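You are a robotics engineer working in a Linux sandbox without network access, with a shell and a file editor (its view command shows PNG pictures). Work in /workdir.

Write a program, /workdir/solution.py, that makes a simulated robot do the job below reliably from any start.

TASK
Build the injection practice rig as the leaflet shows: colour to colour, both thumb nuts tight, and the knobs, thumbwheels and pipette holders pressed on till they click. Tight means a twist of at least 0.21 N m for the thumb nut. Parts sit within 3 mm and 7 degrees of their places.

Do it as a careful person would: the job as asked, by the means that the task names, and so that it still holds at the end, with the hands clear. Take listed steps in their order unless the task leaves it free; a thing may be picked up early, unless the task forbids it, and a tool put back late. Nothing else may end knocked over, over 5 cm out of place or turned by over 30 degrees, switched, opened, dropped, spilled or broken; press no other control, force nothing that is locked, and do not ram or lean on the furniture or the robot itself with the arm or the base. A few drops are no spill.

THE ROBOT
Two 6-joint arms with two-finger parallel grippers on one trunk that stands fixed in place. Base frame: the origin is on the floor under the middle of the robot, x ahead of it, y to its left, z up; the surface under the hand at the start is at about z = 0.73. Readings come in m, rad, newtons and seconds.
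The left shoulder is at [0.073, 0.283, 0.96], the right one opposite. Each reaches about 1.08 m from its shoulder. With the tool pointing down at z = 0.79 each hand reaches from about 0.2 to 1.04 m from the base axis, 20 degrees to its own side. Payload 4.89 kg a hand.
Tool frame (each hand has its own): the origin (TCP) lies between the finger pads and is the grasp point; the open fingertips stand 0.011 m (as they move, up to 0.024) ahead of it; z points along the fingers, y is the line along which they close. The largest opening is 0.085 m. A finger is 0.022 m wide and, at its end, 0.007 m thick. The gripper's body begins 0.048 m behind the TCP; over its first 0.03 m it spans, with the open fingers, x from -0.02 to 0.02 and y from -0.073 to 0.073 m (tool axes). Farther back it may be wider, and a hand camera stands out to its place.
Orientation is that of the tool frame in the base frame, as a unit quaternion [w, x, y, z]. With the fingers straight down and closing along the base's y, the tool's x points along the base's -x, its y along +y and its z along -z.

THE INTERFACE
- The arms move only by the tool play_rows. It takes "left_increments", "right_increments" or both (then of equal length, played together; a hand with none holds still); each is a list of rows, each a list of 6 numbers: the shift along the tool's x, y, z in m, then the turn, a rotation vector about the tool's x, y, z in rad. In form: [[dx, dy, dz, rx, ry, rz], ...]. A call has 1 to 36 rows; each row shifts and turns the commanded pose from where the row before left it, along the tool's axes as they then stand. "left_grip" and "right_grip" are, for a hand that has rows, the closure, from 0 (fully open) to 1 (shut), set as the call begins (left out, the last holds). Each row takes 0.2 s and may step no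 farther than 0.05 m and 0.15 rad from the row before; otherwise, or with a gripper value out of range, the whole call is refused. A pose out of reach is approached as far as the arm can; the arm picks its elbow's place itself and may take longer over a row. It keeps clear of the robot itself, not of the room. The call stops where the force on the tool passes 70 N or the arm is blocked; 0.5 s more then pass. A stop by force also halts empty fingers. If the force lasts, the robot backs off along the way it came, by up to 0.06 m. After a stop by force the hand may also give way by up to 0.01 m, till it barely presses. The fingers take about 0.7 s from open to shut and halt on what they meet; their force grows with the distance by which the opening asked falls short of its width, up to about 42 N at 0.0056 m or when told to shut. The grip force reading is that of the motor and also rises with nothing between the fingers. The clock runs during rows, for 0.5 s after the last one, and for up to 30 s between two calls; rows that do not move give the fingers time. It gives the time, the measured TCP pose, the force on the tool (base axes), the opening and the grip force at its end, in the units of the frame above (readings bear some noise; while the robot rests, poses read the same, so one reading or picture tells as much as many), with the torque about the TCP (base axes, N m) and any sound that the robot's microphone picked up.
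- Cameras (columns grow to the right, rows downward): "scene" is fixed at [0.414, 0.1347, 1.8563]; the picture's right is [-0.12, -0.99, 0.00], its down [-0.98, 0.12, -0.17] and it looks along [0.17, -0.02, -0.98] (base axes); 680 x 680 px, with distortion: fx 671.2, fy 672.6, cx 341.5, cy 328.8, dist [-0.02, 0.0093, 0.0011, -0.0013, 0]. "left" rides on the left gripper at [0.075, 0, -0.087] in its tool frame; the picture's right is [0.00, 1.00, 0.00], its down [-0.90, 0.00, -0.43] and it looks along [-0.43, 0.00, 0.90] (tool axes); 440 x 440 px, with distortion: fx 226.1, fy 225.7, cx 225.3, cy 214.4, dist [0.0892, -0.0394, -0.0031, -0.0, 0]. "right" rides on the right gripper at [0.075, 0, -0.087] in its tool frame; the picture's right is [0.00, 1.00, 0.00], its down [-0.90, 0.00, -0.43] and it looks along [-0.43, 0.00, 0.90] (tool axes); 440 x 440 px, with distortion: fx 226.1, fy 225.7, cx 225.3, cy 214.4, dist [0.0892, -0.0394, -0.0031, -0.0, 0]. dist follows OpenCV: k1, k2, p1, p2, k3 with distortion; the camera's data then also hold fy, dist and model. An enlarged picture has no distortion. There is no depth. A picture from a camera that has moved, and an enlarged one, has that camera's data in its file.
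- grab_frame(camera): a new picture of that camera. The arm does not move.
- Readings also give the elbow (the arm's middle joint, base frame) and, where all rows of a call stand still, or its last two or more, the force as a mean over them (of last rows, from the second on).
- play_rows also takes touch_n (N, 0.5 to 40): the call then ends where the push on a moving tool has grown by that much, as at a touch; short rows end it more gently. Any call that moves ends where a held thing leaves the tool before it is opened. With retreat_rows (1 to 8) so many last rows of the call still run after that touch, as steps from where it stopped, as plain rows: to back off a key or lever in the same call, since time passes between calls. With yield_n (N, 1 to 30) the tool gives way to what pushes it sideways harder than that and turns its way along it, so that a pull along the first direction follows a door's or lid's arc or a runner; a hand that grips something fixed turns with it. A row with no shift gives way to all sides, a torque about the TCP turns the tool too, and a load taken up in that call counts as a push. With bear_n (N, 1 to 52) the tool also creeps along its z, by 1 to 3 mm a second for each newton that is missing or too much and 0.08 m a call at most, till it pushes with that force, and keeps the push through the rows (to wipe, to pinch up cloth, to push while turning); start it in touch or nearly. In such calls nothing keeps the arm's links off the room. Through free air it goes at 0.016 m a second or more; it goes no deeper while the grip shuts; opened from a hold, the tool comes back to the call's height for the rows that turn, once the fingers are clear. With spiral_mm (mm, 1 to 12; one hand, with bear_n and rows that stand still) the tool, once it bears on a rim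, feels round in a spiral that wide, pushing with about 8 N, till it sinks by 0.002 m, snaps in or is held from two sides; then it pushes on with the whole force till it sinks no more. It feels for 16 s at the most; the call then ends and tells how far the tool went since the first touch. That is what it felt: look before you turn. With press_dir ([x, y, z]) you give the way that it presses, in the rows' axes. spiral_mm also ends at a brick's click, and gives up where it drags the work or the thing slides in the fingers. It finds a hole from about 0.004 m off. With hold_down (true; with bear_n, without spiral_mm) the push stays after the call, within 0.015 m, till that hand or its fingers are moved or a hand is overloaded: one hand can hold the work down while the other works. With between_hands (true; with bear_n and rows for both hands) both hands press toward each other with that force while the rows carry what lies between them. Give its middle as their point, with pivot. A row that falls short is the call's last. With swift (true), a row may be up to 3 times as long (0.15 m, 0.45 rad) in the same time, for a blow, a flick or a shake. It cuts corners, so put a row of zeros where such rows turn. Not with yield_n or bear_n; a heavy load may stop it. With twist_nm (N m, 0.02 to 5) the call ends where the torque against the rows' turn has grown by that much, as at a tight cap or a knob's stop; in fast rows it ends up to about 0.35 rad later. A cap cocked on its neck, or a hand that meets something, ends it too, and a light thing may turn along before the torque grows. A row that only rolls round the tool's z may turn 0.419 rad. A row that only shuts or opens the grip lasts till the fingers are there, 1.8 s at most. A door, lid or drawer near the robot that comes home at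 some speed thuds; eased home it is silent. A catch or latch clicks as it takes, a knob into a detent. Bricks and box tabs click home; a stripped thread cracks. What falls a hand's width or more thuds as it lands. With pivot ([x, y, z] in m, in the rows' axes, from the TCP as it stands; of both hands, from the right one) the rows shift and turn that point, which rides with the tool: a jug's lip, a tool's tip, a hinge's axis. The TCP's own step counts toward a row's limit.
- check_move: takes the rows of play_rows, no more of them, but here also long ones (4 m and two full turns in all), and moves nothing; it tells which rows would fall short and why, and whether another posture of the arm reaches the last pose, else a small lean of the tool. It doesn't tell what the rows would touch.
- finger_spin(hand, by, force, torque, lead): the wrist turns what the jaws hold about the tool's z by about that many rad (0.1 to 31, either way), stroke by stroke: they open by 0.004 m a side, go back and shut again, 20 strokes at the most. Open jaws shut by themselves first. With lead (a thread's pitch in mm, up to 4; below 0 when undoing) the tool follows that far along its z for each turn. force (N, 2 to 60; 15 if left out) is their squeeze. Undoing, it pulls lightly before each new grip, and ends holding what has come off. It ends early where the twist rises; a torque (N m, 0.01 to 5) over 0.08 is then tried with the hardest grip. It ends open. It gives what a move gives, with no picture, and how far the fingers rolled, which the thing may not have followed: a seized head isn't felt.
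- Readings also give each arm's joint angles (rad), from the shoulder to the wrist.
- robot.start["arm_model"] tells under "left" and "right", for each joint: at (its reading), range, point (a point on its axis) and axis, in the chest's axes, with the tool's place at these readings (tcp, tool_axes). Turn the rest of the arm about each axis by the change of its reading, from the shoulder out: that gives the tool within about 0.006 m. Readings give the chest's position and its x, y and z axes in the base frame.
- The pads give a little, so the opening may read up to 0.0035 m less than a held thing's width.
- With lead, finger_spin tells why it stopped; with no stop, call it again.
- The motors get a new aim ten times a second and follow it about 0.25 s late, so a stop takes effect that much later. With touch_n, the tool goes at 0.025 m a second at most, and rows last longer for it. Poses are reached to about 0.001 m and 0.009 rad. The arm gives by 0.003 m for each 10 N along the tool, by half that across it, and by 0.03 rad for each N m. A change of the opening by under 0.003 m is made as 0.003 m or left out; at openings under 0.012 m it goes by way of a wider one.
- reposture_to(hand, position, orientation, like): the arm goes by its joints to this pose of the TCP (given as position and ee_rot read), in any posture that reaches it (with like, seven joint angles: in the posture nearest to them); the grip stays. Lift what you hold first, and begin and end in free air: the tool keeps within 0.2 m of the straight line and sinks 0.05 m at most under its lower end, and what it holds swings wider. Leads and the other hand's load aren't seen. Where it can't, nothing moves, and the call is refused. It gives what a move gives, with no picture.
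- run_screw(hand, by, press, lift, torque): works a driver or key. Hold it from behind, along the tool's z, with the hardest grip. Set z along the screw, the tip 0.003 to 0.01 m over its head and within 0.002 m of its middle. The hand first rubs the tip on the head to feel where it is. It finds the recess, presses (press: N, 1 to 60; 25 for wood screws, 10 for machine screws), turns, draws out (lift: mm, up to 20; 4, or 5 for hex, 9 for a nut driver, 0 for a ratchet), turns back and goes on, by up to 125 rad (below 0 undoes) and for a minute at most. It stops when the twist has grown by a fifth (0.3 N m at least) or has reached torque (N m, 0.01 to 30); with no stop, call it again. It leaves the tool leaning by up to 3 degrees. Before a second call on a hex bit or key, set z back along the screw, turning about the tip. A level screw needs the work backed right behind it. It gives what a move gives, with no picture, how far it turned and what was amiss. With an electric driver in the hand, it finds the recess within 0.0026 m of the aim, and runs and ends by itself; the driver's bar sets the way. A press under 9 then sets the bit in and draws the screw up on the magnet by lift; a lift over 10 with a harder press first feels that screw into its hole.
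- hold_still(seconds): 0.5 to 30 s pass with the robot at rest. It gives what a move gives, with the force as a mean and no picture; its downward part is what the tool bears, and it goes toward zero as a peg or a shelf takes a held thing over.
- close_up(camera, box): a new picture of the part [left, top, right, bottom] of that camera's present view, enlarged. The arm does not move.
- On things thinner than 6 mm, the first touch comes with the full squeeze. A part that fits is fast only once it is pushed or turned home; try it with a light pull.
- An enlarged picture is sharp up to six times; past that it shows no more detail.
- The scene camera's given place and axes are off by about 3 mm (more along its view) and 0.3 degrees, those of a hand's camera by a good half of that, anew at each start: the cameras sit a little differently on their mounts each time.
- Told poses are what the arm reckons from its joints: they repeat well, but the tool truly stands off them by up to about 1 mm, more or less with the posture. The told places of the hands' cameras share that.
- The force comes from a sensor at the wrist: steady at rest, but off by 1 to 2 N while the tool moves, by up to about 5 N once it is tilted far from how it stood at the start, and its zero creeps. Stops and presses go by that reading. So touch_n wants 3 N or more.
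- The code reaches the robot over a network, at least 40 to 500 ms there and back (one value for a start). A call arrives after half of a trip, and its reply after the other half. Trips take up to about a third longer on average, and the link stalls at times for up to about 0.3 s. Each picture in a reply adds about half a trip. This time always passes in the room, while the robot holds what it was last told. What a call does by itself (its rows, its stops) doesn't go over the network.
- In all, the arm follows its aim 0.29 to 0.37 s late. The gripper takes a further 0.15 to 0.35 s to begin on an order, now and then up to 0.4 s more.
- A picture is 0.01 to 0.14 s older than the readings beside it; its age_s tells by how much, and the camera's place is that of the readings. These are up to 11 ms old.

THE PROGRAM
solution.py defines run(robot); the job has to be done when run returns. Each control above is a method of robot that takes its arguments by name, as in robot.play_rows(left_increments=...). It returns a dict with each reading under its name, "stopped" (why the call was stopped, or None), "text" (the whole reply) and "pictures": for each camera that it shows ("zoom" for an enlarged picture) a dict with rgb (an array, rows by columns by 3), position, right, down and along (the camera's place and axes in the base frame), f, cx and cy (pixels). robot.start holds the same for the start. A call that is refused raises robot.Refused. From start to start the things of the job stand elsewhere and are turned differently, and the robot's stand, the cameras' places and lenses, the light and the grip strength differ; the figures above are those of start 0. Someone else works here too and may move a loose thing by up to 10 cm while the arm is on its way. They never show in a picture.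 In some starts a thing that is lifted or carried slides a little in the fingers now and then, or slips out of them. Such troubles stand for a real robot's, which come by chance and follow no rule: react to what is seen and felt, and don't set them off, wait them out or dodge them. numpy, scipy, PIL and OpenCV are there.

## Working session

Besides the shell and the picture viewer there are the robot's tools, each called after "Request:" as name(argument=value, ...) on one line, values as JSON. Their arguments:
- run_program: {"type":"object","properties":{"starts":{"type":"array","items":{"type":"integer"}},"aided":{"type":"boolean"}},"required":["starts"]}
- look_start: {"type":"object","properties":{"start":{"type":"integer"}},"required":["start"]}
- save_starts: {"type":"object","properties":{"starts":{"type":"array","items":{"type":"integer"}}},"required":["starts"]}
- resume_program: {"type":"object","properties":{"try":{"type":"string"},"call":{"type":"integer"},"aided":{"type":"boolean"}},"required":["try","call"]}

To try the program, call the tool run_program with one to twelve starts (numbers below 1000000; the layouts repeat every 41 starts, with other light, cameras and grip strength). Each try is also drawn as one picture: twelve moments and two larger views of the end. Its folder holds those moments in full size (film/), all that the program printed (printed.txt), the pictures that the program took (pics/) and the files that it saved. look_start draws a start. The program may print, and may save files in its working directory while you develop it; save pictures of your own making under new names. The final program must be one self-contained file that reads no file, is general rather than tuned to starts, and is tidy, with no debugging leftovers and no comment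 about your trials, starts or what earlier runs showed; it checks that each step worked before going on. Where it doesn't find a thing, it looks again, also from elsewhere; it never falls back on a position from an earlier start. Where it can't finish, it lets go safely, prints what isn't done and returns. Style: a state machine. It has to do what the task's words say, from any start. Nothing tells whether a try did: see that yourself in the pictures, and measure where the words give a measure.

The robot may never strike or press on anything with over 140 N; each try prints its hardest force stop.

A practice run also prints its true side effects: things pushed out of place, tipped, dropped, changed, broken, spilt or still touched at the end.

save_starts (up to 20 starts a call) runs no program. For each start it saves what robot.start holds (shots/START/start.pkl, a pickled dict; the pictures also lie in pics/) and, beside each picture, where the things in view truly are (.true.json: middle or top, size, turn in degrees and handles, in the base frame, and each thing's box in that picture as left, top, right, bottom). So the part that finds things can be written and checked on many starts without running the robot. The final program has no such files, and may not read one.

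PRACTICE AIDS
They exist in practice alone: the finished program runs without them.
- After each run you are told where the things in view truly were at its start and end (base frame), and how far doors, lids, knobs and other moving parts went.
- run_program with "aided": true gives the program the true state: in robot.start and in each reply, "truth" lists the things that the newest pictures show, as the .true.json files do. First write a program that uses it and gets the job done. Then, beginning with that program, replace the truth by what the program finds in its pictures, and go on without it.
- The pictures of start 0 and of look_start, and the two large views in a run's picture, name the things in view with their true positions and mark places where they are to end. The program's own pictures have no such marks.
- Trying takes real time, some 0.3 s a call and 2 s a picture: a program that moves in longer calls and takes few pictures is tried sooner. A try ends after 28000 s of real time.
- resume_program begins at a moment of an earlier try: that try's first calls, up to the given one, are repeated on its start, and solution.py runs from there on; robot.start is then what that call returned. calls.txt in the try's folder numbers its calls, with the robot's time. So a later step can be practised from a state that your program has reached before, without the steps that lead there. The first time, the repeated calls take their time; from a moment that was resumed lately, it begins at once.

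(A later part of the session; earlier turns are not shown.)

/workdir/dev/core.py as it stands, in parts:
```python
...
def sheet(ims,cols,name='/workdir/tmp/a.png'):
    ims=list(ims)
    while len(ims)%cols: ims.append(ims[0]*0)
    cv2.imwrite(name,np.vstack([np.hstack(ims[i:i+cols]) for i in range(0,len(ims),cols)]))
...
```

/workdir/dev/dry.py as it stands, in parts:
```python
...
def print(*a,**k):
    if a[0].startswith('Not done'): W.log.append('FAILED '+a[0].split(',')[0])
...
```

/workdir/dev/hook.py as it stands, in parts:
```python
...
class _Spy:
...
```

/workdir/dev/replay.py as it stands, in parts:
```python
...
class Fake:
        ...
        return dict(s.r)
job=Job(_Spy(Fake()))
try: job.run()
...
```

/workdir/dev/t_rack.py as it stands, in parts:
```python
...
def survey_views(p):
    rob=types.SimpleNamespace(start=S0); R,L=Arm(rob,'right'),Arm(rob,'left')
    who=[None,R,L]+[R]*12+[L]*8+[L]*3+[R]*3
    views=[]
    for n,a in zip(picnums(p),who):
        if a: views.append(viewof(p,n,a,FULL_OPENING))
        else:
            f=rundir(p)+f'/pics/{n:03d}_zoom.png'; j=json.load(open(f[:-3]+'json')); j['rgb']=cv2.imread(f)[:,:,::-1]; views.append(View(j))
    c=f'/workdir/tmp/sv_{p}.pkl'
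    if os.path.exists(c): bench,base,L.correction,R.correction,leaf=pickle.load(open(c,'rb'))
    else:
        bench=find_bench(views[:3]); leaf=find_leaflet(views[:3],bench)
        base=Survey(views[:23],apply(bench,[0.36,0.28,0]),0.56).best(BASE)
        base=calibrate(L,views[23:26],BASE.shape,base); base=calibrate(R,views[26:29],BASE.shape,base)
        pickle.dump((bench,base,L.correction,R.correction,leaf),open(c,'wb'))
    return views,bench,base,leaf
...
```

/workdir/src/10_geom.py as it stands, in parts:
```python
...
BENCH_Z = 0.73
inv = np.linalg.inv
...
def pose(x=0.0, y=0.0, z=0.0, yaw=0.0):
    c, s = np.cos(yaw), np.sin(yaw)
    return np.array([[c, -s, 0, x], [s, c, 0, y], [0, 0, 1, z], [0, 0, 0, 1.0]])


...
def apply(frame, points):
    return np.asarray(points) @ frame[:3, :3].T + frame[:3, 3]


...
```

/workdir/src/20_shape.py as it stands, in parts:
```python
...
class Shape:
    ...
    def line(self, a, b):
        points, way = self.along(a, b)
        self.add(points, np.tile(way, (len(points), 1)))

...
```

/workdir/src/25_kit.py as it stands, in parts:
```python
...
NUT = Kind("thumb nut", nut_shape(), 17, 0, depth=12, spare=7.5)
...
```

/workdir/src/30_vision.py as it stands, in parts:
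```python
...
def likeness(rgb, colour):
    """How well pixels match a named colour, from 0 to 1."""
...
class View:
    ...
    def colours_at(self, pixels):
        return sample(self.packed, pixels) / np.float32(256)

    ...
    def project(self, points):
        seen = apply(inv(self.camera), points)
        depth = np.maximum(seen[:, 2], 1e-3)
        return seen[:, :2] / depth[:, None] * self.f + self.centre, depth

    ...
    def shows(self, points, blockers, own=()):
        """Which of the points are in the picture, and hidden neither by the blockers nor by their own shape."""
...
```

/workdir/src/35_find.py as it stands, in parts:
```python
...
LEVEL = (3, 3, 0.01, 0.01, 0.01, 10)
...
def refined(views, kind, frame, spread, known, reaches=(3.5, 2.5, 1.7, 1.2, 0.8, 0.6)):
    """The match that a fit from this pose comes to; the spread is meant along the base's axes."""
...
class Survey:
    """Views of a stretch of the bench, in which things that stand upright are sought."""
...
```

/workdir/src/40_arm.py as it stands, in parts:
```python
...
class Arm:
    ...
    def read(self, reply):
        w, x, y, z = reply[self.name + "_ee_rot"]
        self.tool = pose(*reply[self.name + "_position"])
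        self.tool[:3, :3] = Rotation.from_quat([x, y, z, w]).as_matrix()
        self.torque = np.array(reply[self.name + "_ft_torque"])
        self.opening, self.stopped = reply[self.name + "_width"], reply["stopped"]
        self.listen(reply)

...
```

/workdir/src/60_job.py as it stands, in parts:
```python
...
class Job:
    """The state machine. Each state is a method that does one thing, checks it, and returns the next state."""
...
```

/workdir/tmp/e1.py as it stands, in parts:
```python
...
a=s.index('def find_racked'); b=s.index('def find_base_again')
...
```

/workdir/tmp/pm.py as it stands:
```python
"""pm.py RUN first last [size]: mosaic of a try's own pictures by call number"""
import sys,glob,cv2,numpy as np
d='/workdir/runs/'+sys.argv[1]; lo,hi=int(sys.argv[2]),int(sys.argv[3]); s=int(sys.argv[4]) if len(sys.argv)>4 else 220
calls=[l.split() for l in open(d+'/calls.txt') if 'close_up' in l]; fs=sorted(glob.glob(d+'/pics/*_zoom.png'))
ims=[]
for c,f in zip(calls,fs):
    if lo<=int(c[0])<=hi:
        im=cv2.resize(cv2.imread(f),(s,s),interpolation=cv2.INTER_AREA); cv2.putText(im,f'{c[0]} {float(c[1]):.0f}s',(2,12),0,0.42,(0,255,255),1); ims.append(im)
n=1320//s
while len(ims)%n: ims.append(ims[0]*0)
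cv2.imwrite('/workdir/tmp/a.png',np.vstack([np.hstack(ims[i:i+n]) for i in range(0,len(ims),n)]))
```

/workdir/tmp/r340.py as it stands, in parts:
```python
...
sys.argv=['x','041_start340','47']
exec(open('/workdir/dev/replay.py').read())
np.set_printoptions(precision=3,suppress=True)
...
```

Request:
run_program(starts=[700,701,702,703,704,705,706,707,708,709,710,711])

```text
start 700: the program ran to its end; ended at 1041 s after 474 calls; force stops 0; side effects: none; picture: runs/043_start700/film.png
truly, at the start (base frame, m): injection rig base middle [0.748, 0.143, 0.776], turned -91.0 degrees; riser block middle [0.724, 0.38, 0.737], turned -168.0 degrees; teal coarse drive middle [1.055, 0.401, 0.745], turned 66.0 degrees; fine drive middle [0.823, 0.362, 0.739], turned 69.0 degrees; gold holder arm middle [0.582, 0.305, 0.74], turned -52.0 degrees; teal injector barrel middle [0.859, 0.443, 0.757], turned 53.0 degrees; riser block middle [0.622, 0.104, 0.737], turned -102.0 degrees; red coarse drive middle [0.686, -0.088, 0.745], turned -12.0 degrees; fine drive middle [0.879, -0.159, 0.739], turned -85.0 degrees; gold holder arm middle [0.72, -0.197, 0.74], turned -85.0 degrees; red injector barrel middle [0.759, -0.05, 0.757], turned 74.0 degrees; round stage insert middle [0.763, 0.488, 0.737], turned -30.0 degrees; practice dish middle [0.807, -0.112, 0.736], turned -58.0 degrees; thumb nut middle [0.608, 0.173, 0.738], turned -174.0 degrees; blue drive knob middle [0.671, 0.523, 0.739], turned -157.0 degrees; black injector thumbwheel middle [0.842, 0.516, 0.738], turned 167.0 degrees
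truly, at the end (base frame, m): injection rig base middle [0.748, 0.144, 0.776], turned -91.0 degrees; riser block middle [0.782, 0.273, 0.753], turned -91.0 degrees; teal coarse drive middle [0.764, 0.275, 0.775], turned -92.0 degrees; fine drive middle [0.782, 0.274, 0.791], turned -91.0 degrees; gold holder arm middle [0.781, 0.262, 0.81], turned -91.0 degrees; teal injector barrel middle [0.708, 0.215, 0.773], turned -49.0 degrees; riser block middle [0.776, 0.013, 0.753], turned 89.0 degrees; red coarse drive middle [0.758, 0.013, 0.775], turned -91.0 degrees; fine drive middle [0.776, 0.014, 0.791], turned 88.0 degrees; gold holder arm middle [0.776, 0.024, 0.81], turned 89.0 degrees; red injector barrel middle [0.705, 0.075, 0.773], turned -39.0 degrees; round stage insert middle [0.778, 0.143, 0.756], turned -137.0 degrees; practice dish middle [0.778, 0.143, 0.765], turned -78.0 degrees; thumb nut middle [0.782, 0.283, 0.82], turned -167.0 degrees; blue drive knob middle [0.745, 0.284, 0.791], turned 110.0 degrees; black injector thumbwheel middle [0.708, 0.215, 0.8], turned -27.0 degrees
thumb nut on the teal side: tight at 0.37 N m
thumb nut on the red side: tight at 0.27 N m
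The rig is built.

start 701: the program ran to its end; ended at 994 s after 467 calls; force stops 0; side effects: none; picture: runs/043_start701/film.png
truly, at the start (base frame, m): injection rig base middle [0.582, 0.191, 0.776], turned -85.0 degrees; riser block middle [0.351, 0.372, 0.737], turned 104.0 degrees; teal coarse drive middle [0.425, 0.302, 0.745], turned -172.0 degrees; fine drive middle [0.421, 0.213, 0.739], turned -63.0 degrees; gold holder arm middle [0.481, 0.466, 0.74], turned 141.0 degrees; teal injector barrel middle [0.791, 0.559, 0.757], turned -16.0 degrees; riser block middle [0.794, -0.143, 0.737], turned -136.0 degrees; red coarse drive middle [0.439, 0.04, 0.745], turned -70.0 degrees; fine drive middle [0.576, -0.157, 0.739], turned -16.0 degrees; gold holder arm middle [0.597, -0.021, 0.74], turned 166.0 degrees; red injector barrel middle [0.905, -0.107, 0.757], turned 114.0 degrees; round stage insert middle [0.708, 0.514, 0.737], turned -17.0 degrees; practice dish middle [0.74, -0.034, 0.736], turned -119.0 degrees; thumb nut middle [0.41, 0.449, 0.738], turned 66.0 degrees; blue drive knob middle [0.565, 0.468, 0.739], turned -122.0 degrees; black injector thumbwheel middle [0.655, 0.411, 0.738], turned 52.0 degrees
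truly, at the end (base frame, m): injection rig base middle [0.581, 0.191, 0.776], turned -84.0 degrees; riser block middle [0.599, 0.323, 0.753], turned -84.0 degrees; teal coarse drive middle [0.582, 0.323, 0.775], turned -85.0 degrees; fine drive middle [0.599, 0.323, 0.791], turned -85.0 degrees; gold holder arm middle [0.6, 0.312, 0.81], turned -84.0 degrees; teal injector barrel middle [0.533, 0.257, 0.773], turned -92.0 degrees; riser block middle [0.624, 0.064, 0.753], turned 96.0 degrees; red coarse drive middle [0.607, 0.061, 0.775], turned -84.0 degrees; fine drive middle [0.624, 0.064, 0.791], turned 96.0 degrees; gold holder arm middle [0.623, 0.075, 0.81], turned 95.0 degrees; red injector barrel middle [0.547, 0.117, 0.773], turned 93.0 degrees; round stage insert middle [0.611, 0.193, 0.756], turned 92.0 degrees; practice dish middle [0.611, 0.194, 0.765], turned -116.0 degrees; thumb nut middle [0.598, 0.333, 0.82], turned -125.0 degrees; blue drive knob middle [0.562, 0.33, 0.791], turned -27.0 degrees; black injector thumbwheel middle [0.533, 0.257, 0.8], turned 160.0 degrees
gold arm on the red side: the part slipped out
thumb nut on the teal side: tight at 0.32 N m
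thumb nut on the red side: tight at 0.33 N m
The rig is built.

start 702: the program ran to its end; ended at 1070 s after 469 calls; force stops 0; side effects: none; picture: runs/043_start702/film.png
truly, at the start (base frame, m): injection rig base middle [0.581, 0.222, 0.776], turned -87.0 degrees; riser block middle [0.408, 0.416, 0.737], turned 164.0 degrees; teal coarse drive middle [0.544, 0.51, 0.745], turned -163.0 degrees; fine drive middle [0.719, 0.415, 0.739], turned -173.0 degrees; gold holder arm middle [0.344, 0.298, 0.74], turned 114.0 degrees; teal injector barrel middle [0.446, 0.533, 0.757], turned 24.0 degrees; riser block middle [0.609, -0.035, 0.737], turned -101.0 degrees; red coarse drive middle [0.432, 0.109, 0.745], turned -25.0 degrees; fine drive middle [0.43, -0.146, 0.739], turned 41.0 degrees; gold holder arm middle [0.458, -0.026, 0.74], turned 23.0 degrees; red injector barrel middle [0.763, -0.059, 0.757], turned 64.0 degrees; round stage insert middle [0.433, 0.257, 0.737], turned 131.0 degrees; practice dish middle [0.779, -0.117, 0.736], turned 73.0 degrees; thumb nut middle [0.703, 0.524, 0.738], turned 166.0 degrees; blue drive knob middle [0.653, 0.482, 0.739], turned 53.0 degrees; black injector thumbwheel middle [0.57, 0.619, 0.738], turned 7.0 degrees
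truly, at the end (base frame, m): injection rig base middle [0.581, 0.223, 0.776], turned -87.0 degrees; riser block middle [0.603, 0.355, 0.753], turned -87.0 degrees; teal coarse drive middle [0.586, 0.355, 0.775], turned -87.0 degrees; fine drive middle [0.603, 0.354, 0.791], turned -87.0 degrees; gold holder arm middle [0.604, 0.343, 0.81], turned -87.0 degrees; teal injector barrel middle [0.536, 0.29, 0.773], turned 111.0 degrees; red coarse drive middle [0.603, 0.093, 0.775], turned -86.0 degrees; fine drive middle [0.62, 0.095, 0.791], turned 94.0 degrees; gold holder arm middle [0.619, 0.106, 0.81], turned 93.0 degrees; red injector barrel middle [0.544, 0.15, 0.773], turned 75.0 degrees; round stage insert middle [0.611, 0.224, 0.756], turned -97.0 degrees; practice dish middle [0.612, 0.224, 0.765], turned -45.0 degrees; thumb nut middle [0.603, 0.364, 0.82], turned -29.0 degrees; blue drive knob middle [0.567, 0.363, 0.791], turned 157.0 degrees; black injector thumbwheel middle [0.536, 0.29, 0.8], turned 179.0 degrees; teal pipette holder middle [0.607, 0.28, 0.809], turned -87.0 degrees
thumb nut on the teal side: tight at 0.35 N m
thumb nut on the red side: tight at 0.36 N m
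The rig is built.

start 703: the program ran to its end; ended at 1301 s after 537 calls; force stops 0; side effects: none; picture: runs/043_start703/film.png
truly, at the start (base frame, m): injection rig base middle [0.724, 0.175, 0.776], turned -85.0 degrees; riser block middle [0.809, 0.387, 0.737], turned -77.0 degrees; teal coarse drive middle [0.695, 0.461, 0.745], turned -48.0 degrees; fine drive middle [0.49, 0.225, 0.739], turned -106.0 degrees; gold holder arm middle [0.461, 0.323, 0.74], turned 157.0 degrees; teal injector barrel middle [0.638, 0.576, 0.757], turned 19.0 degrees; riser block middle [0.527, -0.167, 0.737], turned -74.0 degrees; red coarse drive middle [0.559, -0.086, 0.745], turned 178.0 degrees; fine drive middle [0.655, -0.097, 0.739], turned -99.0 degrees; gold holder arm middle [0.569, 0.149, 0.74], turned 156.0 degrees; red injector barrel middle [0.881, 0.028, 0.757], turned 179.0 degrees; round stage insert middle [0.835, 0.489, 0.737], turned 104.0 degrees; practice dish middle [0.741, -0.062, 0.736], turned -105.0 degrees; thumb nut middle [0.979, 0.52, 0.738], turned 155.0 degrees; blue drive knob middle [0.878, 0.394, 0.739], turned 140.0 degrees; black injector thumbwheel middle [0.6, 0.293, 0.738], turned 106.0 degrees
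truly, at the end (base frame, m): injection rig base middle [0.723, 0.175, 0.776], turned -85.0 degrees; riser block middle [0.742, 0.307, 0.753], turned -85.0 degrees; teal coarse drive middle [0.724, 0.307, 0.775], turned -85.0 degrees; fine drive middle [0.741, 0.307, 0.791], turned -85.0 degrees; gold holder arm middle [0.742, 0.296, 0.81], turned -85.0 degrees; teal injector barrel middle [0.675, 0.241, 0.773], turned -83.0 degrees; red coarse drive middle [0.748, 0.046, 0.775], turned -85.0 degrees; fine drive middle [0.765, 0.048, 0.791], turned 95.0 degrees; gold holder arm middle [0.764, 0.06, 0.81], turned 97.0 degrees; red injector barrel middle [0.688, 0.101, 0.773], turned 93.0 degrees; round stage insert middle [0.753, 0.178, 0.756], turned 142.0 degrees; practice dish middle [0.753, 0.178, 0.765], turned -71.0 degrees; thumb nut middle [0.74, 0.317, 0.82], turned -35.0 degrees; blue drive knob middle [0.704, 0.314, 0.791], turned -79.0 degrees; black injector thumbwheel middle [0.675, 0.241, 0.8], turned -104.0 degrees; teal pipette holder middle [0.748, 0.234, 0.809], turned -85.0 degrees
red coarse drive: the part slipped out
fine drive on the teal side: the part slipped out
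thumb nut on the teal side: tight at 0.29 N m
thumb nut on the red side: tight at 0.30 N m
knob on the red side: the part slipped out
The rig is built.

start 704: the program ran to its end; ended at 1198 s after 526 calls; force stops 0; side effects: none; picture: runs/043_start704/film.png
truly, at the start (base frame, m): injection rig base middle [0.701, 0.156, 0.776], turned -94.0 degrees; riser block middle [0.546, 0.305, 0.737], turned -99.0 degrees; teal coarse drive middle [0.716, 0.427, 0.745], turned 71.0 degrees; fine drive middle [0.903, 0.424, 0.739], turned 120.0 degrees; gold holder arm middle [0.484, 0.339, 0.74], turned 76.0 degrees; teal injector barrel middle [0.522, 0.455, 0.757], turned 144.0 degrees; riser block middle [0.53, 0.102, 0.737], turned 58.0 degrees; red coarse drive middle [0.532, -0.123, 0.745], turned -87.0 degrees; fine drive middle [0.507, -0.232, 0.739], turned -132.0 degrees; gold holder arm middle [0.761, -0.152, 0.74], turned -8.0 degrees; red injector barrel middle [0.649, -0.046, 0.757], turned 11.0 degrees; round stage insert middle [0.814, 0.367, 0.737], turned 3.0 degrees; practice dish middle [0.716, -0.061, 0.736], turned -89.0 degrees; thumb nut middle [0.836, 0.457, 0.738], turned 53.0 degrees; blue drive knob middle [0.78, 0.506, 0.739], turned -118.0 degrees; black injector thumbwheel middle [0.712, 0.515, 0.738], turned 146.0 degrees
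truly, at the end (base frame, m): injection rig base middle [0.7, 0.156, 0.776], turned -94.0 degrees; riser block middle [0.739, 0.284, 0.753], turned -94.0 degrees; teal coarse drive middle [0.723, 0.286, 0.775], turned -94.0 degrees; fine drive middle [0.739, 0.284, 0.791], turned -93.0 degrees; gold holder arm middle [0.739, 0.273, 0.81], turned -94.0 degrees; teal injector barrel middle [0.664, 0.229, 0.773], turned 75.0 degrees; riser block middle [0.722, 0.025, 0.753], turned 86.0 degrees; red coarse drive middle [0.705, 0.025, 0.775], turned -94.0 degrees; fine drive middle [0.722, 0.024, 0.791], turned 86.0 degrees; gold holder arm middle [0.723, 0.035, 0.81], turned 87.0 degrees; red injector barrel middle [0.654, 0.09, 0.773], turned -171.0 degrees; round stage insert middle [0.73, 0.154, 0.756], turned 143.0 degrees; practice dish middle [0.73, 0.154, 0.765], turned -61.0 degrees; thumb nut middle [0.74, 0.294, 0.82], turned -145.0 degrees; blue drive knob middle [0.704, 0.296, 0.791], turned 154.0 degrees; black injector thumbwheel middle [0.664, 0.229, 0.8], turned 51.0 degrees
fine drive on the red side: the part slipped out
thumb nut on the teal side: tight at 0.36 N m
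thumb nut on the red side: the part slipped out
thumb nut on the red side: tight at 0.31 N m
The rig is built.

start 705: the program ran to its end; ended at 1371 s after 550 calls; force stops 0; side effects: none; picture: runs/043_start705/film.png
truly, at the start (base frame, m): injection rig base middle [0.634, 0.219, 0.776], turned -89.0 degrees; riser block middle [0.487, 0.505, 0.737], turned 86.0 degrees; teal coarse drive middle [0.708, 0.553, 0.745], turned 161.0 degrees; fine drive middle [0.394, 0.47, 0.739], turned 44.0 degrees; gold holder arm middle [0.648, 0.444, 0.74], turned 26.0 degrees; teal injector barrel middle [0.583, 0.435, 0.757], turned -102.0 degrees; riser block middle [0.709, 0.014, 0.737], turned -111.0 degrees; red coarse drive middle [0.45, 0.23, 0.745], turned -163.0 degrees; fine drive middle [0.682, -0.057, 0.739], turned -23.0 degrees; gold holder arm middle [0.757, -0.102, 0.74], turned -96.0 degrees; red injector barrel middle [0.503, -0.026, 0.757], turned -97.0 degrees; round stage insert middle [0.749, 0.416, 0.737], turned -90.0 degrees; practice dish middle [0.823, -0.08, 0.736], turned -91.0 degrees; thumb nut middle [0.813, 0.594, 0.738], turned 56.0 degrees; blue drive knob middle [0.806, 0.521, 0.739], turned 35.0 degrees; black injector thumbwheel middle [0.632, 0.568, 0.738], turned -180.0 degrees
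truly, at the end (base frame, m): injection rig base middle [0.633, 0.219, 0.776], turned -89.0 degrees; riser block middle [0.661, 0.35, 0.753], turned -88.0 degrees; teal coarse drive middle [0.644, 0.351, 0.775], turned -89.0 degrees; fine drive middle [0.66, 0.349, 0.791], turned -89.0 degrees; gold holder arm middle [0.661, 0.339, 0.81], turned -89.0 degrees; teal injector barrel middle [0.59, 0.288, 0.773], turned -167.0 degrees; riser block middle [0.666, 0.09, 0.753], turned 91.0 degrees; red coarse drive middle [0.65, 0.088, 0.775], turned -88.0 degrees; fine drive middle [0.667, 0.089, 0.791], turned 92.0 degrees; gold holder arm middle [0.666, 0.101, 0.81], turned 91.0 degrees; red injector barrel middle [0.594, 0.148, 0.773], turned 80.0 degrees; round stage insert middle [0.663, 0.22, 0.756], turned -107.0 degrees; practice dish middle [0.664, 0.22, 0.765], turned -25.0 degrees; thumb nut middle [0.66, 0.36, 0.82], turned -138.0 degrees; blue drive knob middle [0.625, 0.36, 0.791], turned 139.0 degrees; black injector thumbwheel middle [0.59, 0.288, 0.8], turned -99.0 degrees
thumb nut on the teal side: tight at 0.34 N m
thumb nut on the red side: tight at 0.33 N m
red pipette holder: the part slipped out
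The rig is built.

start 706: the program ran to its end; ended at 923 s after 444 calls; force stops 0; side effects: none; picture: runs/043_start706/film.png
truly, at the start (base frame, m): injection rig base middle [0.749, 0.189, 0.776], turned -89.0 degrees; riser block middle [0.954, 0.419, 0.737], turned -104.0 degrees; teal coarse drive middle [0.82, 0.425, 0.745], turned -129.0 degrees; fine drive middle [0.615, 0.177, 0.739], turned 141.0 degrees; gold holder arm middle [0.889, 0.33, 0.74], turned -90.0 degrees; teal injector barrel middle [0.671, 0.444, 0.757], turned 17.0 degrees; riser block middle [0.94, -0.196, 0.737], turned -117.0 degrees; red coarse drive middle [0.585, -0.069, 0.745], turned 9.0 degrees; fine drive middle [0.567, 0.099, 0.739], turned -18.0 degrees; gold holder arm middle [0.709, -0.11, 0.74], turned 156.0 degrees; red injector barrel middle [0.661, -0.05, 0.757], turned 164.0 degrees; round stage insert middle [0.58, 0.419, 0.737], turned -124.0 degrees; practice dish middle [0.813, -0.094, 0.736], turned -28.0 degrees; thumb nut middle [0.611, 0.542, 0.738], turned 23.0 degrees; blue drive knob middle [0.701, 0.503, 0.739], turned -129.0 degrees; black injector thumbwheel middle [0.613, 0.325, 0.738], turned -103.0 degrees
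truly, at the end (base frame, m): injection rig base middle [0.748, 0.189, 0.776], turned -88.0 degrees; riser block middle [0.774, 0.321, 0.753], turned -88.0 degrees; teal coarse drive middle [0.757, 0.321, 0.775], turned -89.0 degrees; fine drive middle [0.774, 0.32, 0.791], turned -88.0 degrees; gold holder arm middle [0.774, 0.309, 0.81], turned -88.0 degrees; teal injector barrel middle [0.704, 0.258, 0.773], turned 97.0 degrees; red coarse drive middle [0.766, 0.059, 0.775], turned -88.0 degrees; fine drive middle [0.783, 0.061, 0.791], turned 92.0 degrees; gold holder arm middle [0.782, 0.071, 0.81], turned 92.0 degrees; red injector barrel middle [0.709, 0.118, 0.773], turned -40.0 degrees; round stage insert middle [0.778, 0.19, 0.756], turned -169.0 degrees; practice dish middle [0.779, 0.19, 0.765], turned -28.0 degrees; thumb nut middle [0.774, 0.33, 0.82], turned -150.0 degrees; blue drive knob middle [0.738, 0.329, 0.791], turned 146.0 degrees; black injector thumbwheel middle [0.704, 0.258, 0.8], turned -88.0 degrees; teal pipette holder middle [0.776, 0.246, 0.809], turned -88.0 degrees
thumb nut on the teal side: tight at 0.29 N m
thumb nut on the red side: tight at 0.31 N m
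The rig is built.

start 707: the program ran to its end; ended at 892 s after 423 calls; force stops 0; side effects: none; picture: runs/043_start707/film.png
truly, at the start (base frame, m): injection rig base middle [0.709, 0.146, 0.776], turned -96.0 degrees; riser block middle [0.601, 0.246, 0.737], turned -104.0 degrees; teal coarse drive middle [0.56, 0.362, 0.745], turned -105.0 degrees; fine drive middle [0.688, 0.396, 0.739], turned 14.0 degrees; gold holder arm middle [0.52, 0.192, 0.74], turned -166.0 degrees; teal injector barrel middle [0.954, 0.448, 0.757], turned -110.0 degrees; riser block middle [0.606, -0.16, 0.737], turned -42.0 degrees; red coarse drive middle [0.563, -0.065, 0.745], turned -76.0 degrees; fine drive middle [0.66, -0.085, 0.739], turned 169.0 degrees; gold holder arm middle [0.899, -0.255, 0.74], turned -49.0 degrees; red injector barrel middle [0.944, -0.167, 0.757], turned -92.0 degrees; round stage insert middle [0.877, 0.318, 0.737], turned -81.0 degrees; practice dish middle [0.598, 0.158, 0.736], turned -175.0 degrees; thumb nut middle [0.779, 0.401, 0.738], turned -36.0 degrees; blue drive knob middle [0.669, 0.517, 0.739], turned 116.0 degrees; black injector thumbwheel middle [0.801, 0.338, 0.738], turned 79.0 degrees
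truly, at the end (base frame, m): injection rig base middle [0.71, 0.147, 0.776], turned -96.0 degrees; riser block middle [0.754, 0.273, 0.753], turned -96.0 degrees; teal coarse drive middle [0.737, 0.276, 0.775], turned -97.0 degrees; fine drive middle [0.753, 0.273, 0.791], turned -96.0 degrees; gold holder arm middle [0.752, 0.262, 0.81], turned -96.0 degrees; teal injector barrel middle [0.676, 0.222, 0.773], turned -22.0 degrees; red coarse drive middle [0.708, 0.016, 0.775], turned -96.0 degrees; fine drive middle [0.726, 0.014, 0.791], turned 84.0 degrees; gold holder arm middle [0.727, 0.025, 0.81], turned 84.0 degrees; red injector barrel middle [0.661, 0.082, 0.773], turned 72.0 degrees; round stage insert middle [0.739, 0.143, 0.756], turned -19.0 degrees; practice dish middle [0.739, 0.143, 0.765], turned -10.0 degrees; thumb nut middle [0.755, 0.283, 0.82], turned 47.0 degrees; blue drive knob middle [0.719, 0.287, 0.791], turned 42.0 degrees; black injector thumbwheel middle [0.676, 0.222, 0.8], turned 165.0 degrees; teal pipette holder middle [0.745, 0.2, 0.809], turned -97.0 degrees
thumb nut on the teal side: tight at 0.35 N m
thumb nut on the red side: tight at 0.35 N m
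The rig is built.

start 708: the program ran to its end; ended at 1267 s after 510 calls; force stops 0; side effects: none; picture: runs/043_start708/film.png
truly, at the start (base frame, m): injection rig base middle [0.639, 0.158, 0.776], turned -88.0 degrees; riser block middle [0.507, 0.492, 0.737], turned -28.0 degrees; teal coarse drive middle [0.592, 0.491, 0.745], turned -151.0 degrees; fine drive middle [0.747, 0.372, 0.739], turned 69.0 degrees; gold holder arm middle [0.454, 0.164, 0.74], turned 40.0 degrees; teal injector barrel middle [0.751, 0.296, 0.757], turned -70.0 degrees; riser block middle [0.499, -0.141, 0.737], turned 19.0 degrees; red coarse drive middle [0.447, 0.048, 0.745], turned 111.0 degrees; fine drive middle [0.495, -0.041, 0.739], turned -38.0 degrees; gold holder arm middle [0.4, -0.168, 0.74], turned -149.0 degrees; red injector barrel middle [0.754, -0.026, 0.757], turned -147.0 degrees; round stage insert middle [0.838, 0.406, 0.737], turned 98.0 degrees; practice dish middle [0.826, -0.167, 0.736], turned 164.0 degrees; thumb nut middle [0.746, 0.523, 0.738], turned 113.0 degrees; blue drive knob middle [0.505, 0.259, 0.739], turned -124.0 degrees; black injector thumbwheel middle [0.811, 0.489, 0.738], turned -18.0 degrees
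truly, at the end (base frame, m): injection rig base middle [0.638, 0.157, 0.776], turned -87.0 degrees; riser block middle [0.662, 0.288, 0.753], turned -87.0 degrees; teal coarse drive middle [0.646, 0.289, 0.775], turned -87.0 degrees; fine drive middle [0.662, 0.288, 0.791], turned -88.0 degrees; gold holder arm middle [0.663, 0.278, 0.81], turned -87.0 degrees; teal injector barrel middle [0.593, 0.225, 0.773], turned -114.0 degrees; red coarse drive middle [0.658, 0.026, 0.775], turned -88.0 degrees; fine drive middle [0.675, 0.029, 0.791], turned 93.0 degrees; gold holder arm middle [0.674, 0.04, 0.81], turned 93.0 degrees; red injector barrel middle [0.6, 0.085, 0.773], turned -25.0 degrees; round stage insert middle [0.668, 0.159, 0.756], turned -160.0 degrees; practice dish middle [0.668, 0.159, 0.765], turned -89.0 degrees; thumb nut middle [0.662, 0.298, 0.82], turned -81.0 degrees; blue drive knob middle [0.626, 0.297, 0.791], turned -24.0 degrees; black injector thumbwheel middle [0.593, 0.225, 0.8], turned 54.0 degrees; teal pipette holder middle [0.666, 0.215, 0.809], turned -87.0 degrees
riser on the teal side: the part slipped out
gold arm on the red side: the part slipped out
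thumb nut on the teal side: tight at 0.29 N m
thumb nut on the red side: tight at 0.32 N m
The rig is built.

start 709: the program ran to its end; ended at 1039 s after 476 calls; force stops 0; side effects: none; picture: runs/043_start709/film.png
truly, at the start (base frame, m): injection rig base middle [0.766, 0.056, 0.776], turned -97.0 degrees; riser block middle [0.95, 0.288, 0.737], turned 79.0 degrees; teal coarse drive middle [0.911, 0.214, 0.745], turned 4.0 degrees; fine drive middle [0.549, 0.25, 0.739], turned 39.0 degrees; gold holder arm middle [0.644, 0.425, 0.74], turned 152.0 degrees; teal injector barrel middle [0.613, 0.085, 0.757], turned -81.0 degrees; riser block middle [0.596, -0.089, 0.737], turned -41.0 degrees; red coarse drive middle [0.993, -0.267, 0.745], turned -63.0 degrees; fine drive middle [0.688, -0.244, 0.739], turned -61.0 degrees; gold holder arm middle [0.505, -0.115, 0.74], turned 74.0 degrees; red injector barrel middle [0.646, 0.007, 0.757], turned 103.0 degrees; round stage insert middle [1.08, 0.294, 0.737], turned -80.0 degrees; practice dish middle [0.883, -0.152, 0.736], turned -84.0 degrees; thumb nut middle [0.69, 0.325, 0.738], turned 74.0 degrees; blue drive knob middle [0.806, 0.292, 0.739], turned 23.0 degrees; black injector thumbwheel middle [0.75, 0.284, 0.738], turned 76.0 degrees
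truly, at the end (base frame, m): injection rig base middle [0.767, 0.056, 0.776], turned -97.0 degrees; riser block middle [0.813, 0.182, 0.753], turned -97.0 degrees; teal coarse drive middle [0.797, 0.184, 0.775], turned -97.0 degrees; fine drive middle [0.814, 0.181, 0.791], turned -98.0 degrees; gold holder arm middle [0.812, 0.17, 0.81], turned -98.0 degrees; teal injector barrel middle [0.735, 0.131, 0.773], turned -103.0 degrees; riser block middle [0.78, -0.077, 0.753], turned 83.0 degrees; red coarse drive middle [0.764, -0.075, 0.775], turned -97.0 degrees; fine drive middle [0.781, -0.076, 0.791], turned 84.0 degrees; gold holder arm middle [0.781, -0.065, 0.81], turned 86.0 degrees; red injector barrel middle [0.717, -0.008, 0.773], turned -8.0 degrees; round stage insert middle [0.797, 0.053, 0.756], turned -119.0 degrees; practice dish middle [0.798, 0.053, 0.765], turned -107.0 degrees; thumb nut middle [0.815, 0.191, 0.82], turned -113.0 degrees; blue drive knob middle [0.779, 0.196, 0.791], turned 135.0 degrees; black injector thumbwheel middle [0.735, 0.131, 0.8], turned 160.0 degrees
thumb nut on the teal side: tight at 0.33 N m
thumb nut on the red side: tight at 0.29 N m
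The rig is built.

start 710: the program ran to its end; ended at 984 s after 464 calls; force stops 0; side effects: none; picture: runs/043_start710/film.png
truly, at the start (base frame, m): injection rig base middle [0.709, 0.133, 0.776], turned -91.0 degrees; riser block middle [0.837, 0.495, 0.737], turned -65.0 degrees; teal coarse drive middle [0.503, 0.37, 0.745], turned 131.0 degrees; fine drive middle [0.631, 0.505, 0.739], turned 138.0 degrees; gold holder arm middle [0.512, 0.231, 0.74], turned 114.0 degrees; teal injector barrel middle [1.033, 0.36, 0.757], turned -152.0 degrees; riser block middle [0.918, -0.187, 0.737], turned 74.0 degrees; red coarse drive middle [0.546, -0.096, 0.745], turned 118.0 degrees; fine drive middle [0.852, -0.2, 0.739], turned -46.0 degrees; gold holder arm middle [0.64, -0.18, 0.74], turned -47.0 degrees; red injector barrel middle [0.594, 0.052, 0.757], turned -82.0 degrees; round stage insert middle [0.731, 0.355, 0.737], turned -76.0 degrees; practice dish middle [0.864, -0.064, 0.736], turned -102.0 degrees; thumb nut middle [0.692, 0.439, 0.738], turned 167.0 degrees; blue drive knob middle [0.813, 0.419, 0.739], turned 58.0 degrees; black injector thumbwheel middle [0.625, 0.339, 0.738], turned 70.0 degrees
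truly, at the end (base frame, m): injection rig base middle [0.707, 0.133, 0.776], turned -91.0 degrees; riser block middle [0.739, 0.263, 0.753], turned -90.0 degrees; teal coarse drive middle [0.722, 0.264, 0.775], turned -91.0 degrees; fine drive middle [0.739, 0.263, 0.791], turned -91.0 degrees; gold holder arm middle [0.739, 0.252, 0.81], turned -91.0 degrees; teal injector barrel middle [0.666, 0.204, 0.773], turned -117.0 degrees; riser block middle [0.736, 0.003, 0.753], turned 89.0 degrees; red coarse drive middle [0.719, 0.002, 0.775], turned -90.0 degrees; fine drive middle [0.736, 0.003, 0.791], turned 90.0 degrees; gold holder arm middle [0.736, 0.015, 0.81], turned 89.0 degrees; red injector barrel middle [0.665, 0.064, 0.773], turned -170.0 degrees; round stage insert middle [0.737, 0.133, 0.756], turned 113.0 degrees; practice dish middle [0.737, 0.133, 0.765], turned -72.0 degrees; thumb nut middle [0.739, 0.273, 0.82], turned -25.0 degrees; blue drive knob middle [0.704, 0.273, 0.791], turned 153.0 degrees; black injector thumbwheel middle [0.666, 0.204, 0.8], turned -65.0 degrees
thumb nut on the teal side: tight at 0.30 N m
thumb nut on the red side: tight at 0.33 N m
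The rig is built.

start 711: the program ran to its end; ended at 1639 s after 622 calls; force stops 0; side effects: none; picture: runs/043_start711/film.png
truly, at the start (base frame, m): injection rig base middle [0.766, 0.27, 0.776], turned -83.0 degrees; riser block middle [0.819, 0.608, 0.737], turned 150.0 degrees; teal coarse drive middle [0.687, 0.621, 0.745], turned 8.0 degrees; fine drive middle [0.496, 0.404, 0.739], turned -136.0 degrees; gold holder arm middle [0.633, 0.241, 0.74], turned -145.0 degrees; teal injector barrel middle [0.764, 0.553, 0.757], turned -118.0 degrees; riser block middle [0.646, 0.164, 0.737], turned -109.0 degrees; red coarse drive middle [0.642, -0.159, 0.745], turned -141.0 degrees; fine drive middle [0.658, 0.032, 0.739], turned -136.0 degrees; gold holder arm middle [0.901, -0.056, 0.74], turned -97.0 degrees; red injector barrel middle [0.933, 0.042, 0.757], turned -131.0 degrees; round stage insert middle [0.86, 0.459, 0.737], turned -83.0 degrees; practice dish middle [0.849, 0.071, 0.736], turned -54.0 degrees; thumb nut middle [0.9, 0.637, 0.738], turned -65.0 degrees; blue drive knob middle [0.604, 0.449, 0.739], turned -10.0 degrees; black injector thumbwheel middle [0.65, 0.482, 0.738], turned 101.0 degrees
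truly, at the end (base frame, m): injection rig base middle [0.765, 0.27, 0.776], turned -83.0 degrees; riser block middle [0.78, 0.403, 0.753], turned -83.0 degrees; teal coarse drive middle [0.763, 0.401, 0.775], turned -83.0 degrees; fine drive middle [0.78, 0.403, 0.791], turned -82.0 degrees; gold holder arm middle [0.782, 0.392, 0.81], turned -80.0 degrees; teal injector barrel middle [0.764, 0.553, 0.757], turned -118.0 degrees; riser block middle [0.81, 0.144, 0.753], turned 97.0 degrees; red coarse drive middle [0.793, 0.142, 0.775], turned -83.0 degrees; fine drive middle [0.81, 0.145, 0.791], turned 97.0 degrees; gold holder arm middle [0.809, 0.155, 0.81], turned 97.0 degrees; red injector barrel middle [0.933, 0.042, 0.757], turned -131.0 degrees; round stage insert middle [0.796, 0.274, 0.756], turned -111.0 degrees; practice dish middle [0.796, 0.273, 0.765], turned -42.0 degrees; thumb nut middle [0.9, 0.637, 0.738], turned -65.0 degrees; blue drive knob middle [0.604, 0.449, 0.739], turned -10.0 degrees; black injector thumbwheel middle [0.65, 0.482, 0.738], turned 101.0 degrees
thumb nut on the teal side: tight at 0.30 N m
Not done: thumb nut on the red side, knob on the teal side, knob on the red side, teal pipette holder, red pipette holder, teal barrel, red barrel, thumbwheel on the teal side, thumbwheel on the red side
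```

```bash
cd /workdir; python tmp/pm.py 043_start711 205 380 146; cp tmp/a.png tmp/b.png; python - <<'EOF'
import cv2
im=cv2.imread('/workdir/runs/043_start711/pics/001_zoom.png'); print(im.shape); cv2.imwrite('/workdir/tmp/a.png',cv2.resize(im,(800,800)))
EOF
```

```text
(680, 680, 3)
```

View /workdir/tmp/b.png

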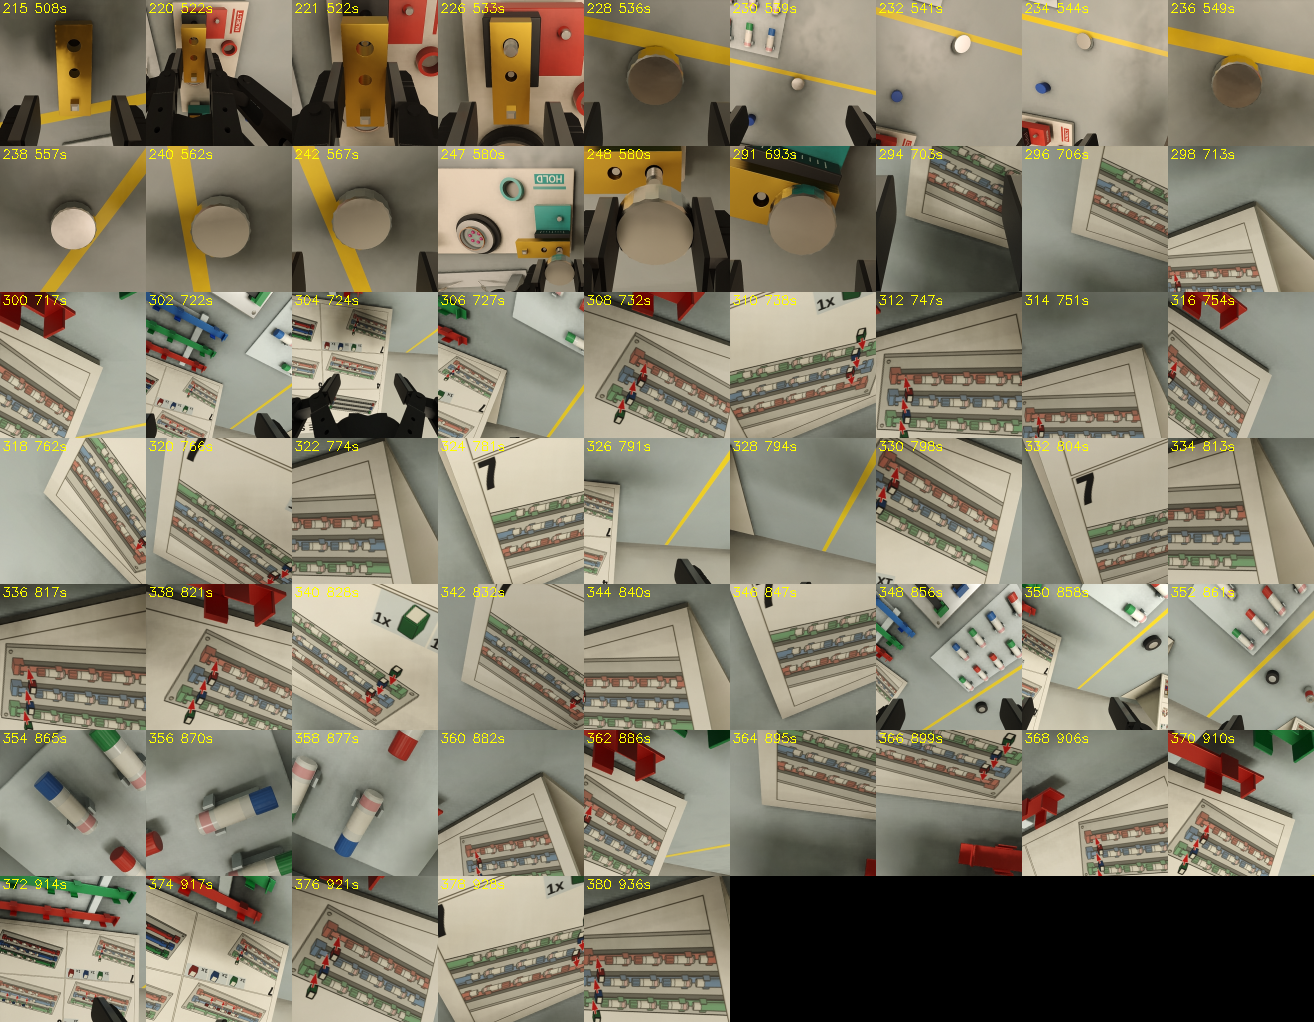

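View /workdir/tmp/a.png

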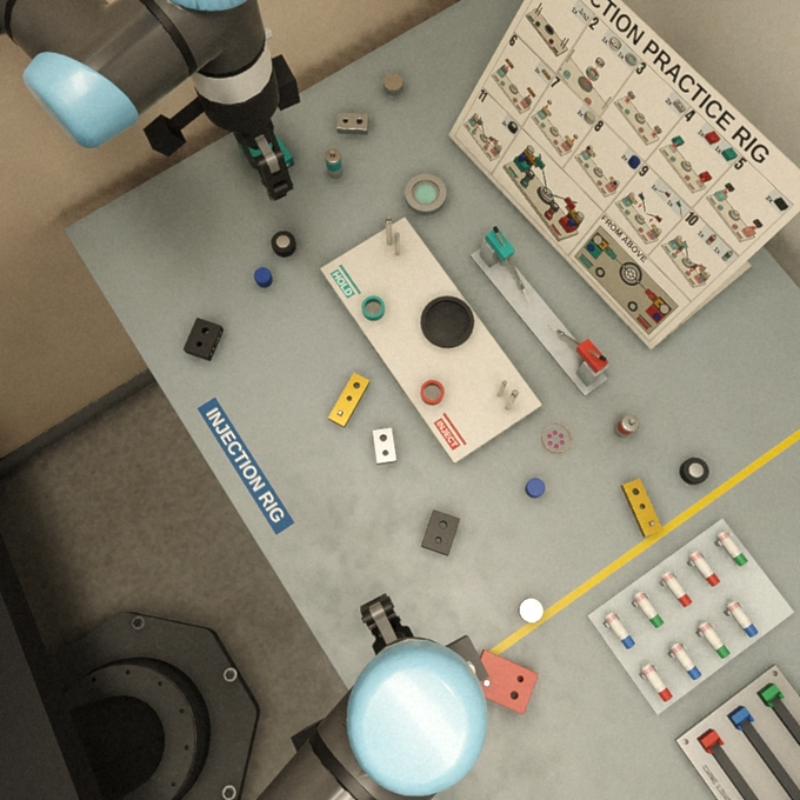

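Request:
save_starts(starts=[711])

```text
shots/711: start.pkl, pics/000_scene.true.json, pics/000_right.true.json, pics/000_left.true.json
```

```bash
cd /workdir && grep -n "def nut_shape" -A8 src/25_kit.py; grep -n "def puck" -A12 src/25_kit.py; grep -n '"steel"\|"grey"\|"black"' src/25_kit.py; cat > tmp/r711.py <<'EOF'
import sys
sys.argv=['x','043_start711','47']
src=open('/workdir/dev/replay.py').read().replace("job=Job(_Spy(Fake()))","""GOT={}
_S=Survey.__init__
def _i(s,v,*a): GOT['views']=v; _S(s,v,*a)
Survey.__init__=_i
Job.trace=lambda s,t,**k: GOT.update(k)
job=Job(_Spy(Fake()))""")
exec(src)
np.set_printoptions(precision=3,suppress=True)
print([(round(m.merit,2),apply(inv(job.room.bench),m.centre)[:2]) for m,k in GOT['found'] if k is NUT][:6])
f=pose(0.9,0.637,BENCH_Z); m=refined(GOT['views'],NUT,f,LEVEL,()); print('true',m.merit,m.extent,apply(inv(job.room.bench),m.centre))
for v in GOT['views']:
    p=np.array([[0.9,0.637,0.747],[0.86,0.66,0.73]])
    if v.shows(p,()).all():
        c=v.colours_at(v.project(p)[0][None])[0]; print(c.round().ravel(),likeness(c,'steel'))
EOF
python tmp/r711.py
```

```text
87:def nut_shape():
88-    shape = puck(14.8, 16, "steel", 14, foot=3, bore=4.3)
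89-    shape.circle(0, 0, 0, 8)
90-    shape.drum(0, 0, 8, 0, 3)
91-    return shape
92-
93-
94-def coarse_shape(colour):
95-    side = SIDES[colour]
22:def puck(radius, height, colour, top, foot=0.0, bore=0.0):
23-    shape = Shape()
24-    shape.circle(0, 0, height, top)
25-    shape.circle(0, 0, foot + 0.5, radius)
26-    if bore:
27-        shape.circle(0, 0, 0, bore)
28-    shape.rod((0, 0, foot + 2), (0, 0, height - 2), radius)
29-    shape.drum(0, 0, radius, foot, height - 0.5)
30-    shape.spot(colour, around(radius - 4, 0.6 * height))
31-    return shape
32-
33-
34-def add_pin(shape, x, y, radius, foot, top):
48:    shape.spot("black", around(32.5, 23, 8, 0, 30))
62:    shape = puck(29, 14, "grey", 28.8)
81:    shape = block(48, 36, 18, "black", holes=[(10, 0, 4.96), (-10, 0, 4.03)])
88:    shape = puck(14.8, 16, "steel", 14, foot=3, bore=4.3)
118:    shape = puck(16.8, 16, "black", 16, bore=4.7)
206:RISER = Kind("riser", block(44, 26, 14, "grey", 0.4, [(10, 0, 4.88), (-10, 0, 3.99)]), 13, 180, doubles=(0, 180),
[(np.float64(0.53), array([0.445, 0.553])), (np.float64(0.51), array([0.453, 0.556])), (np.float64(0.73), array([0.238, 0.017])), (np.float64(0.55), array([0.24 , 0.602])), (np.float64(0.44), array([0.205, 0.297])), (np.float64(0.52), array([0.511, 0.042]))]
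true 0.2635083486650802 140.038814455639 [0.509 0.73  0.01 ]
[146. 122.  92. 119. 111.  93.] [0.   0.97]
```

```bash
cd /workdir && sed -i 's/base=Survey(views\[:23\],apply(bench,\[0.36,0.28,0\]),0.56).best(BASE)/base=Survey(views[3:23],bench,apply(bench,[0.36,0.28,0]),0.56).base()/' dev/t_rack.py && cat > dev/t_cast.py <<'EOF'
__name__='x'
exec(open('/workdir/dev/t_rack.py').read())
for p in sys.argv[1:]:
    views,bench,base,leaf=survey_views(p); out=[]
    grid=apply(bench,list(itertools.product(np.arange(0.03,0.5,0.02),np.arange(0.03,0.75,0.02),[0])))
    for vs in (views[3:15],views[15:23]):
        c=np.vstack([v.colours_at(v.project(grid)[0][None])[0][v.shows(grid,())] for v in vs]); r=np.log((c[:,[0,2]]+1)/(c[:,[1]]+1))*100
        out.append(f'{np.median(c[:,1]):3.0f} {np.median(r[:,0]):3.0f} {np.median(r[:,1]):3.0f}')
    print(f'{p[9:]:>4}:',' |'.join(out),flush=True)
EOF
(python dev/t_cast.py $(cd runs; ls -d 041* 034* 035*) > tmp/ra.txt 2>&1 &  python dev/t_cast.py $(cd runs; ls -d 043* 036* 038*) > tmp/rb.txt 2>&1; wait); cat tmp/ra.txt tmp/rb.txt | paste - - -
```

```text
  11: 160 -10   5 |136  -3   0	  18: 152  -5  -2 |138  -6   1	  22: 162  -1  -3 |171  -2  -2
  23: 166  -6   0 |150  -4  -0	  24: 131 -10   9 |119 -10  10	   5: 150 -10   4 |120 -14   4
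   7: 146 -12   3 |113  -6  -1	   9: 147  -6   5 |138  -4   1	  41: 138  -1  -5 |131  -2  -5
  42: 142  -5  -1 |126  -6  -1	  43: 131  -4   2 |133  -8   9	  44: 152  -8   2 |176  -2  -4
  45: 148  -2  -5 |151  -1  -7	  47: 137   0  -7 |149  -4  -2	  49: 124  -7  -1 |113  -5  -3
  51: 128  -4   0 |139 -11   2	  53: 126  -9   2 |120  -6   0	1042: 138  -9   1 |142  -6  -1
 111: 148  -1  -6 |144  -4  -5	 131: 157  -1  -1 |143   1  -4	2071: 144 -11   4 |124  -9   3
 215: 152  -3  -2 |135  -2  -2	 340: 140  -4   3 |105 -14   9	  39: 175  -9   6 |152 -10   7
  40: 160  -7  -4 |143  -5  -6	5005: 143 -11  -1 |147  -7  -1	 509: 182  -4   2 |149  -2  -1
  77: 151   0  -6 |150   1  -8	  78: 149  -2  -4 |139  -4  -2	  54: 145  -6   0 |159  -9   3
  55: 157  -9   4 |146 -12   7	  56: 142  -1  -7 |127  -3  -7	  57: 149  -4  -4 |140  -4  -1
  58: 147  -2   1 |156  -6   5	  60: 143  -2  -1 |124  -2  -4	  61: 151  -1  -6 |151  -3  -5
  62: 127  -8  -2 |117  -5  -1	  66: 147 -11   8 |152 -11   7	  26: 140  -4  -5 |144  -3  -7
  27: 130  -5  -0 |158  -2  -3	  28: 139  -3  -4 |131  -4  -7	  30: 125   3 -20 |120  -3  -8
  31: 173  -2   1 |164  -5   3	  32: 162   1  -3 |165  -1  -4	  33: 149  -3  -4 |151  -3  -7
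  34: 134  -8   5 |161  -8   7	  35: 119  -5   1 |118  -8   3	  36: 158  -4  -1 |158  -5  -2
  37: 176  -7   7 |157  -7   7	  38: 137   1  -2 |132   1  -2	 700: 152  -7   0 |135  -5  -1
 701: 125  -5   3 |119  -4   2	 702: 166 -12   4 |170  -6   2	 703: 150  -4   1 |154  -9   3
 704: 152  -7   1 |137  -2  -2	 705: 154  -5   3 |160  -2  -3	 706: 144  -3  -6 |157  -4  -6
 707: 161  -1  -6 |165  -5  -4	 708: 136  -7  -1 |144  -7  -4	 709: 148  -2  -3 |131  -6   0
 710: 156  -8   2 |142 -12   6	 711: 164  -2  -8 |144   5 -13	
```

```bash
cd /workdir && cat > tmp/nb.py <<'EOF'
__name__='x'
exec(open('/workdir/dev/t_rack.py').read())
runs={int(f.split('start')[1][:-4])%41:f.split('sv_')[1][:-4] for f in glob.glob('/workdir/tmp/sv_*.pkl')}
ims=[]
for n in sorted(runs):
    views,bench,base,leaf=survey_views(runs[n]); s=160
    X,Y=np.meshgrid(np.linspace(0.7,0.3,s),np.linspace(0.05,-0.35,s),indexing='ij'); P=apply(bench,np.c_[X.ravel(),Y.ravel(),0*X.ravel()])
    im=np.zeros((s*s,3))
    for v in [views[i] for i in (2,1,7,6,13,10,12,9)]:
        ok=v.shows(P,()); im[ok]=v.colours_at(v.project(P)[0].reshape(s,s,2)).reshape(-1,3)[ok]
    im=np.ascontiguousarray(im.reshape(s,s,3)[:,:,::-1].astype(np.uint8))
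    cv2.line(im,(68,0),(68,80),(255,0,255)); cv2.line(im,(68,80),(160,80),(255,0,255)); cv2.putText(im,str(n),(2,12),0,0.45,(0,0,0),1); ims.append(im)
sheet(ims,7); print(len(ims))
EOF
python tmp/nb.py
```

```text
41
```

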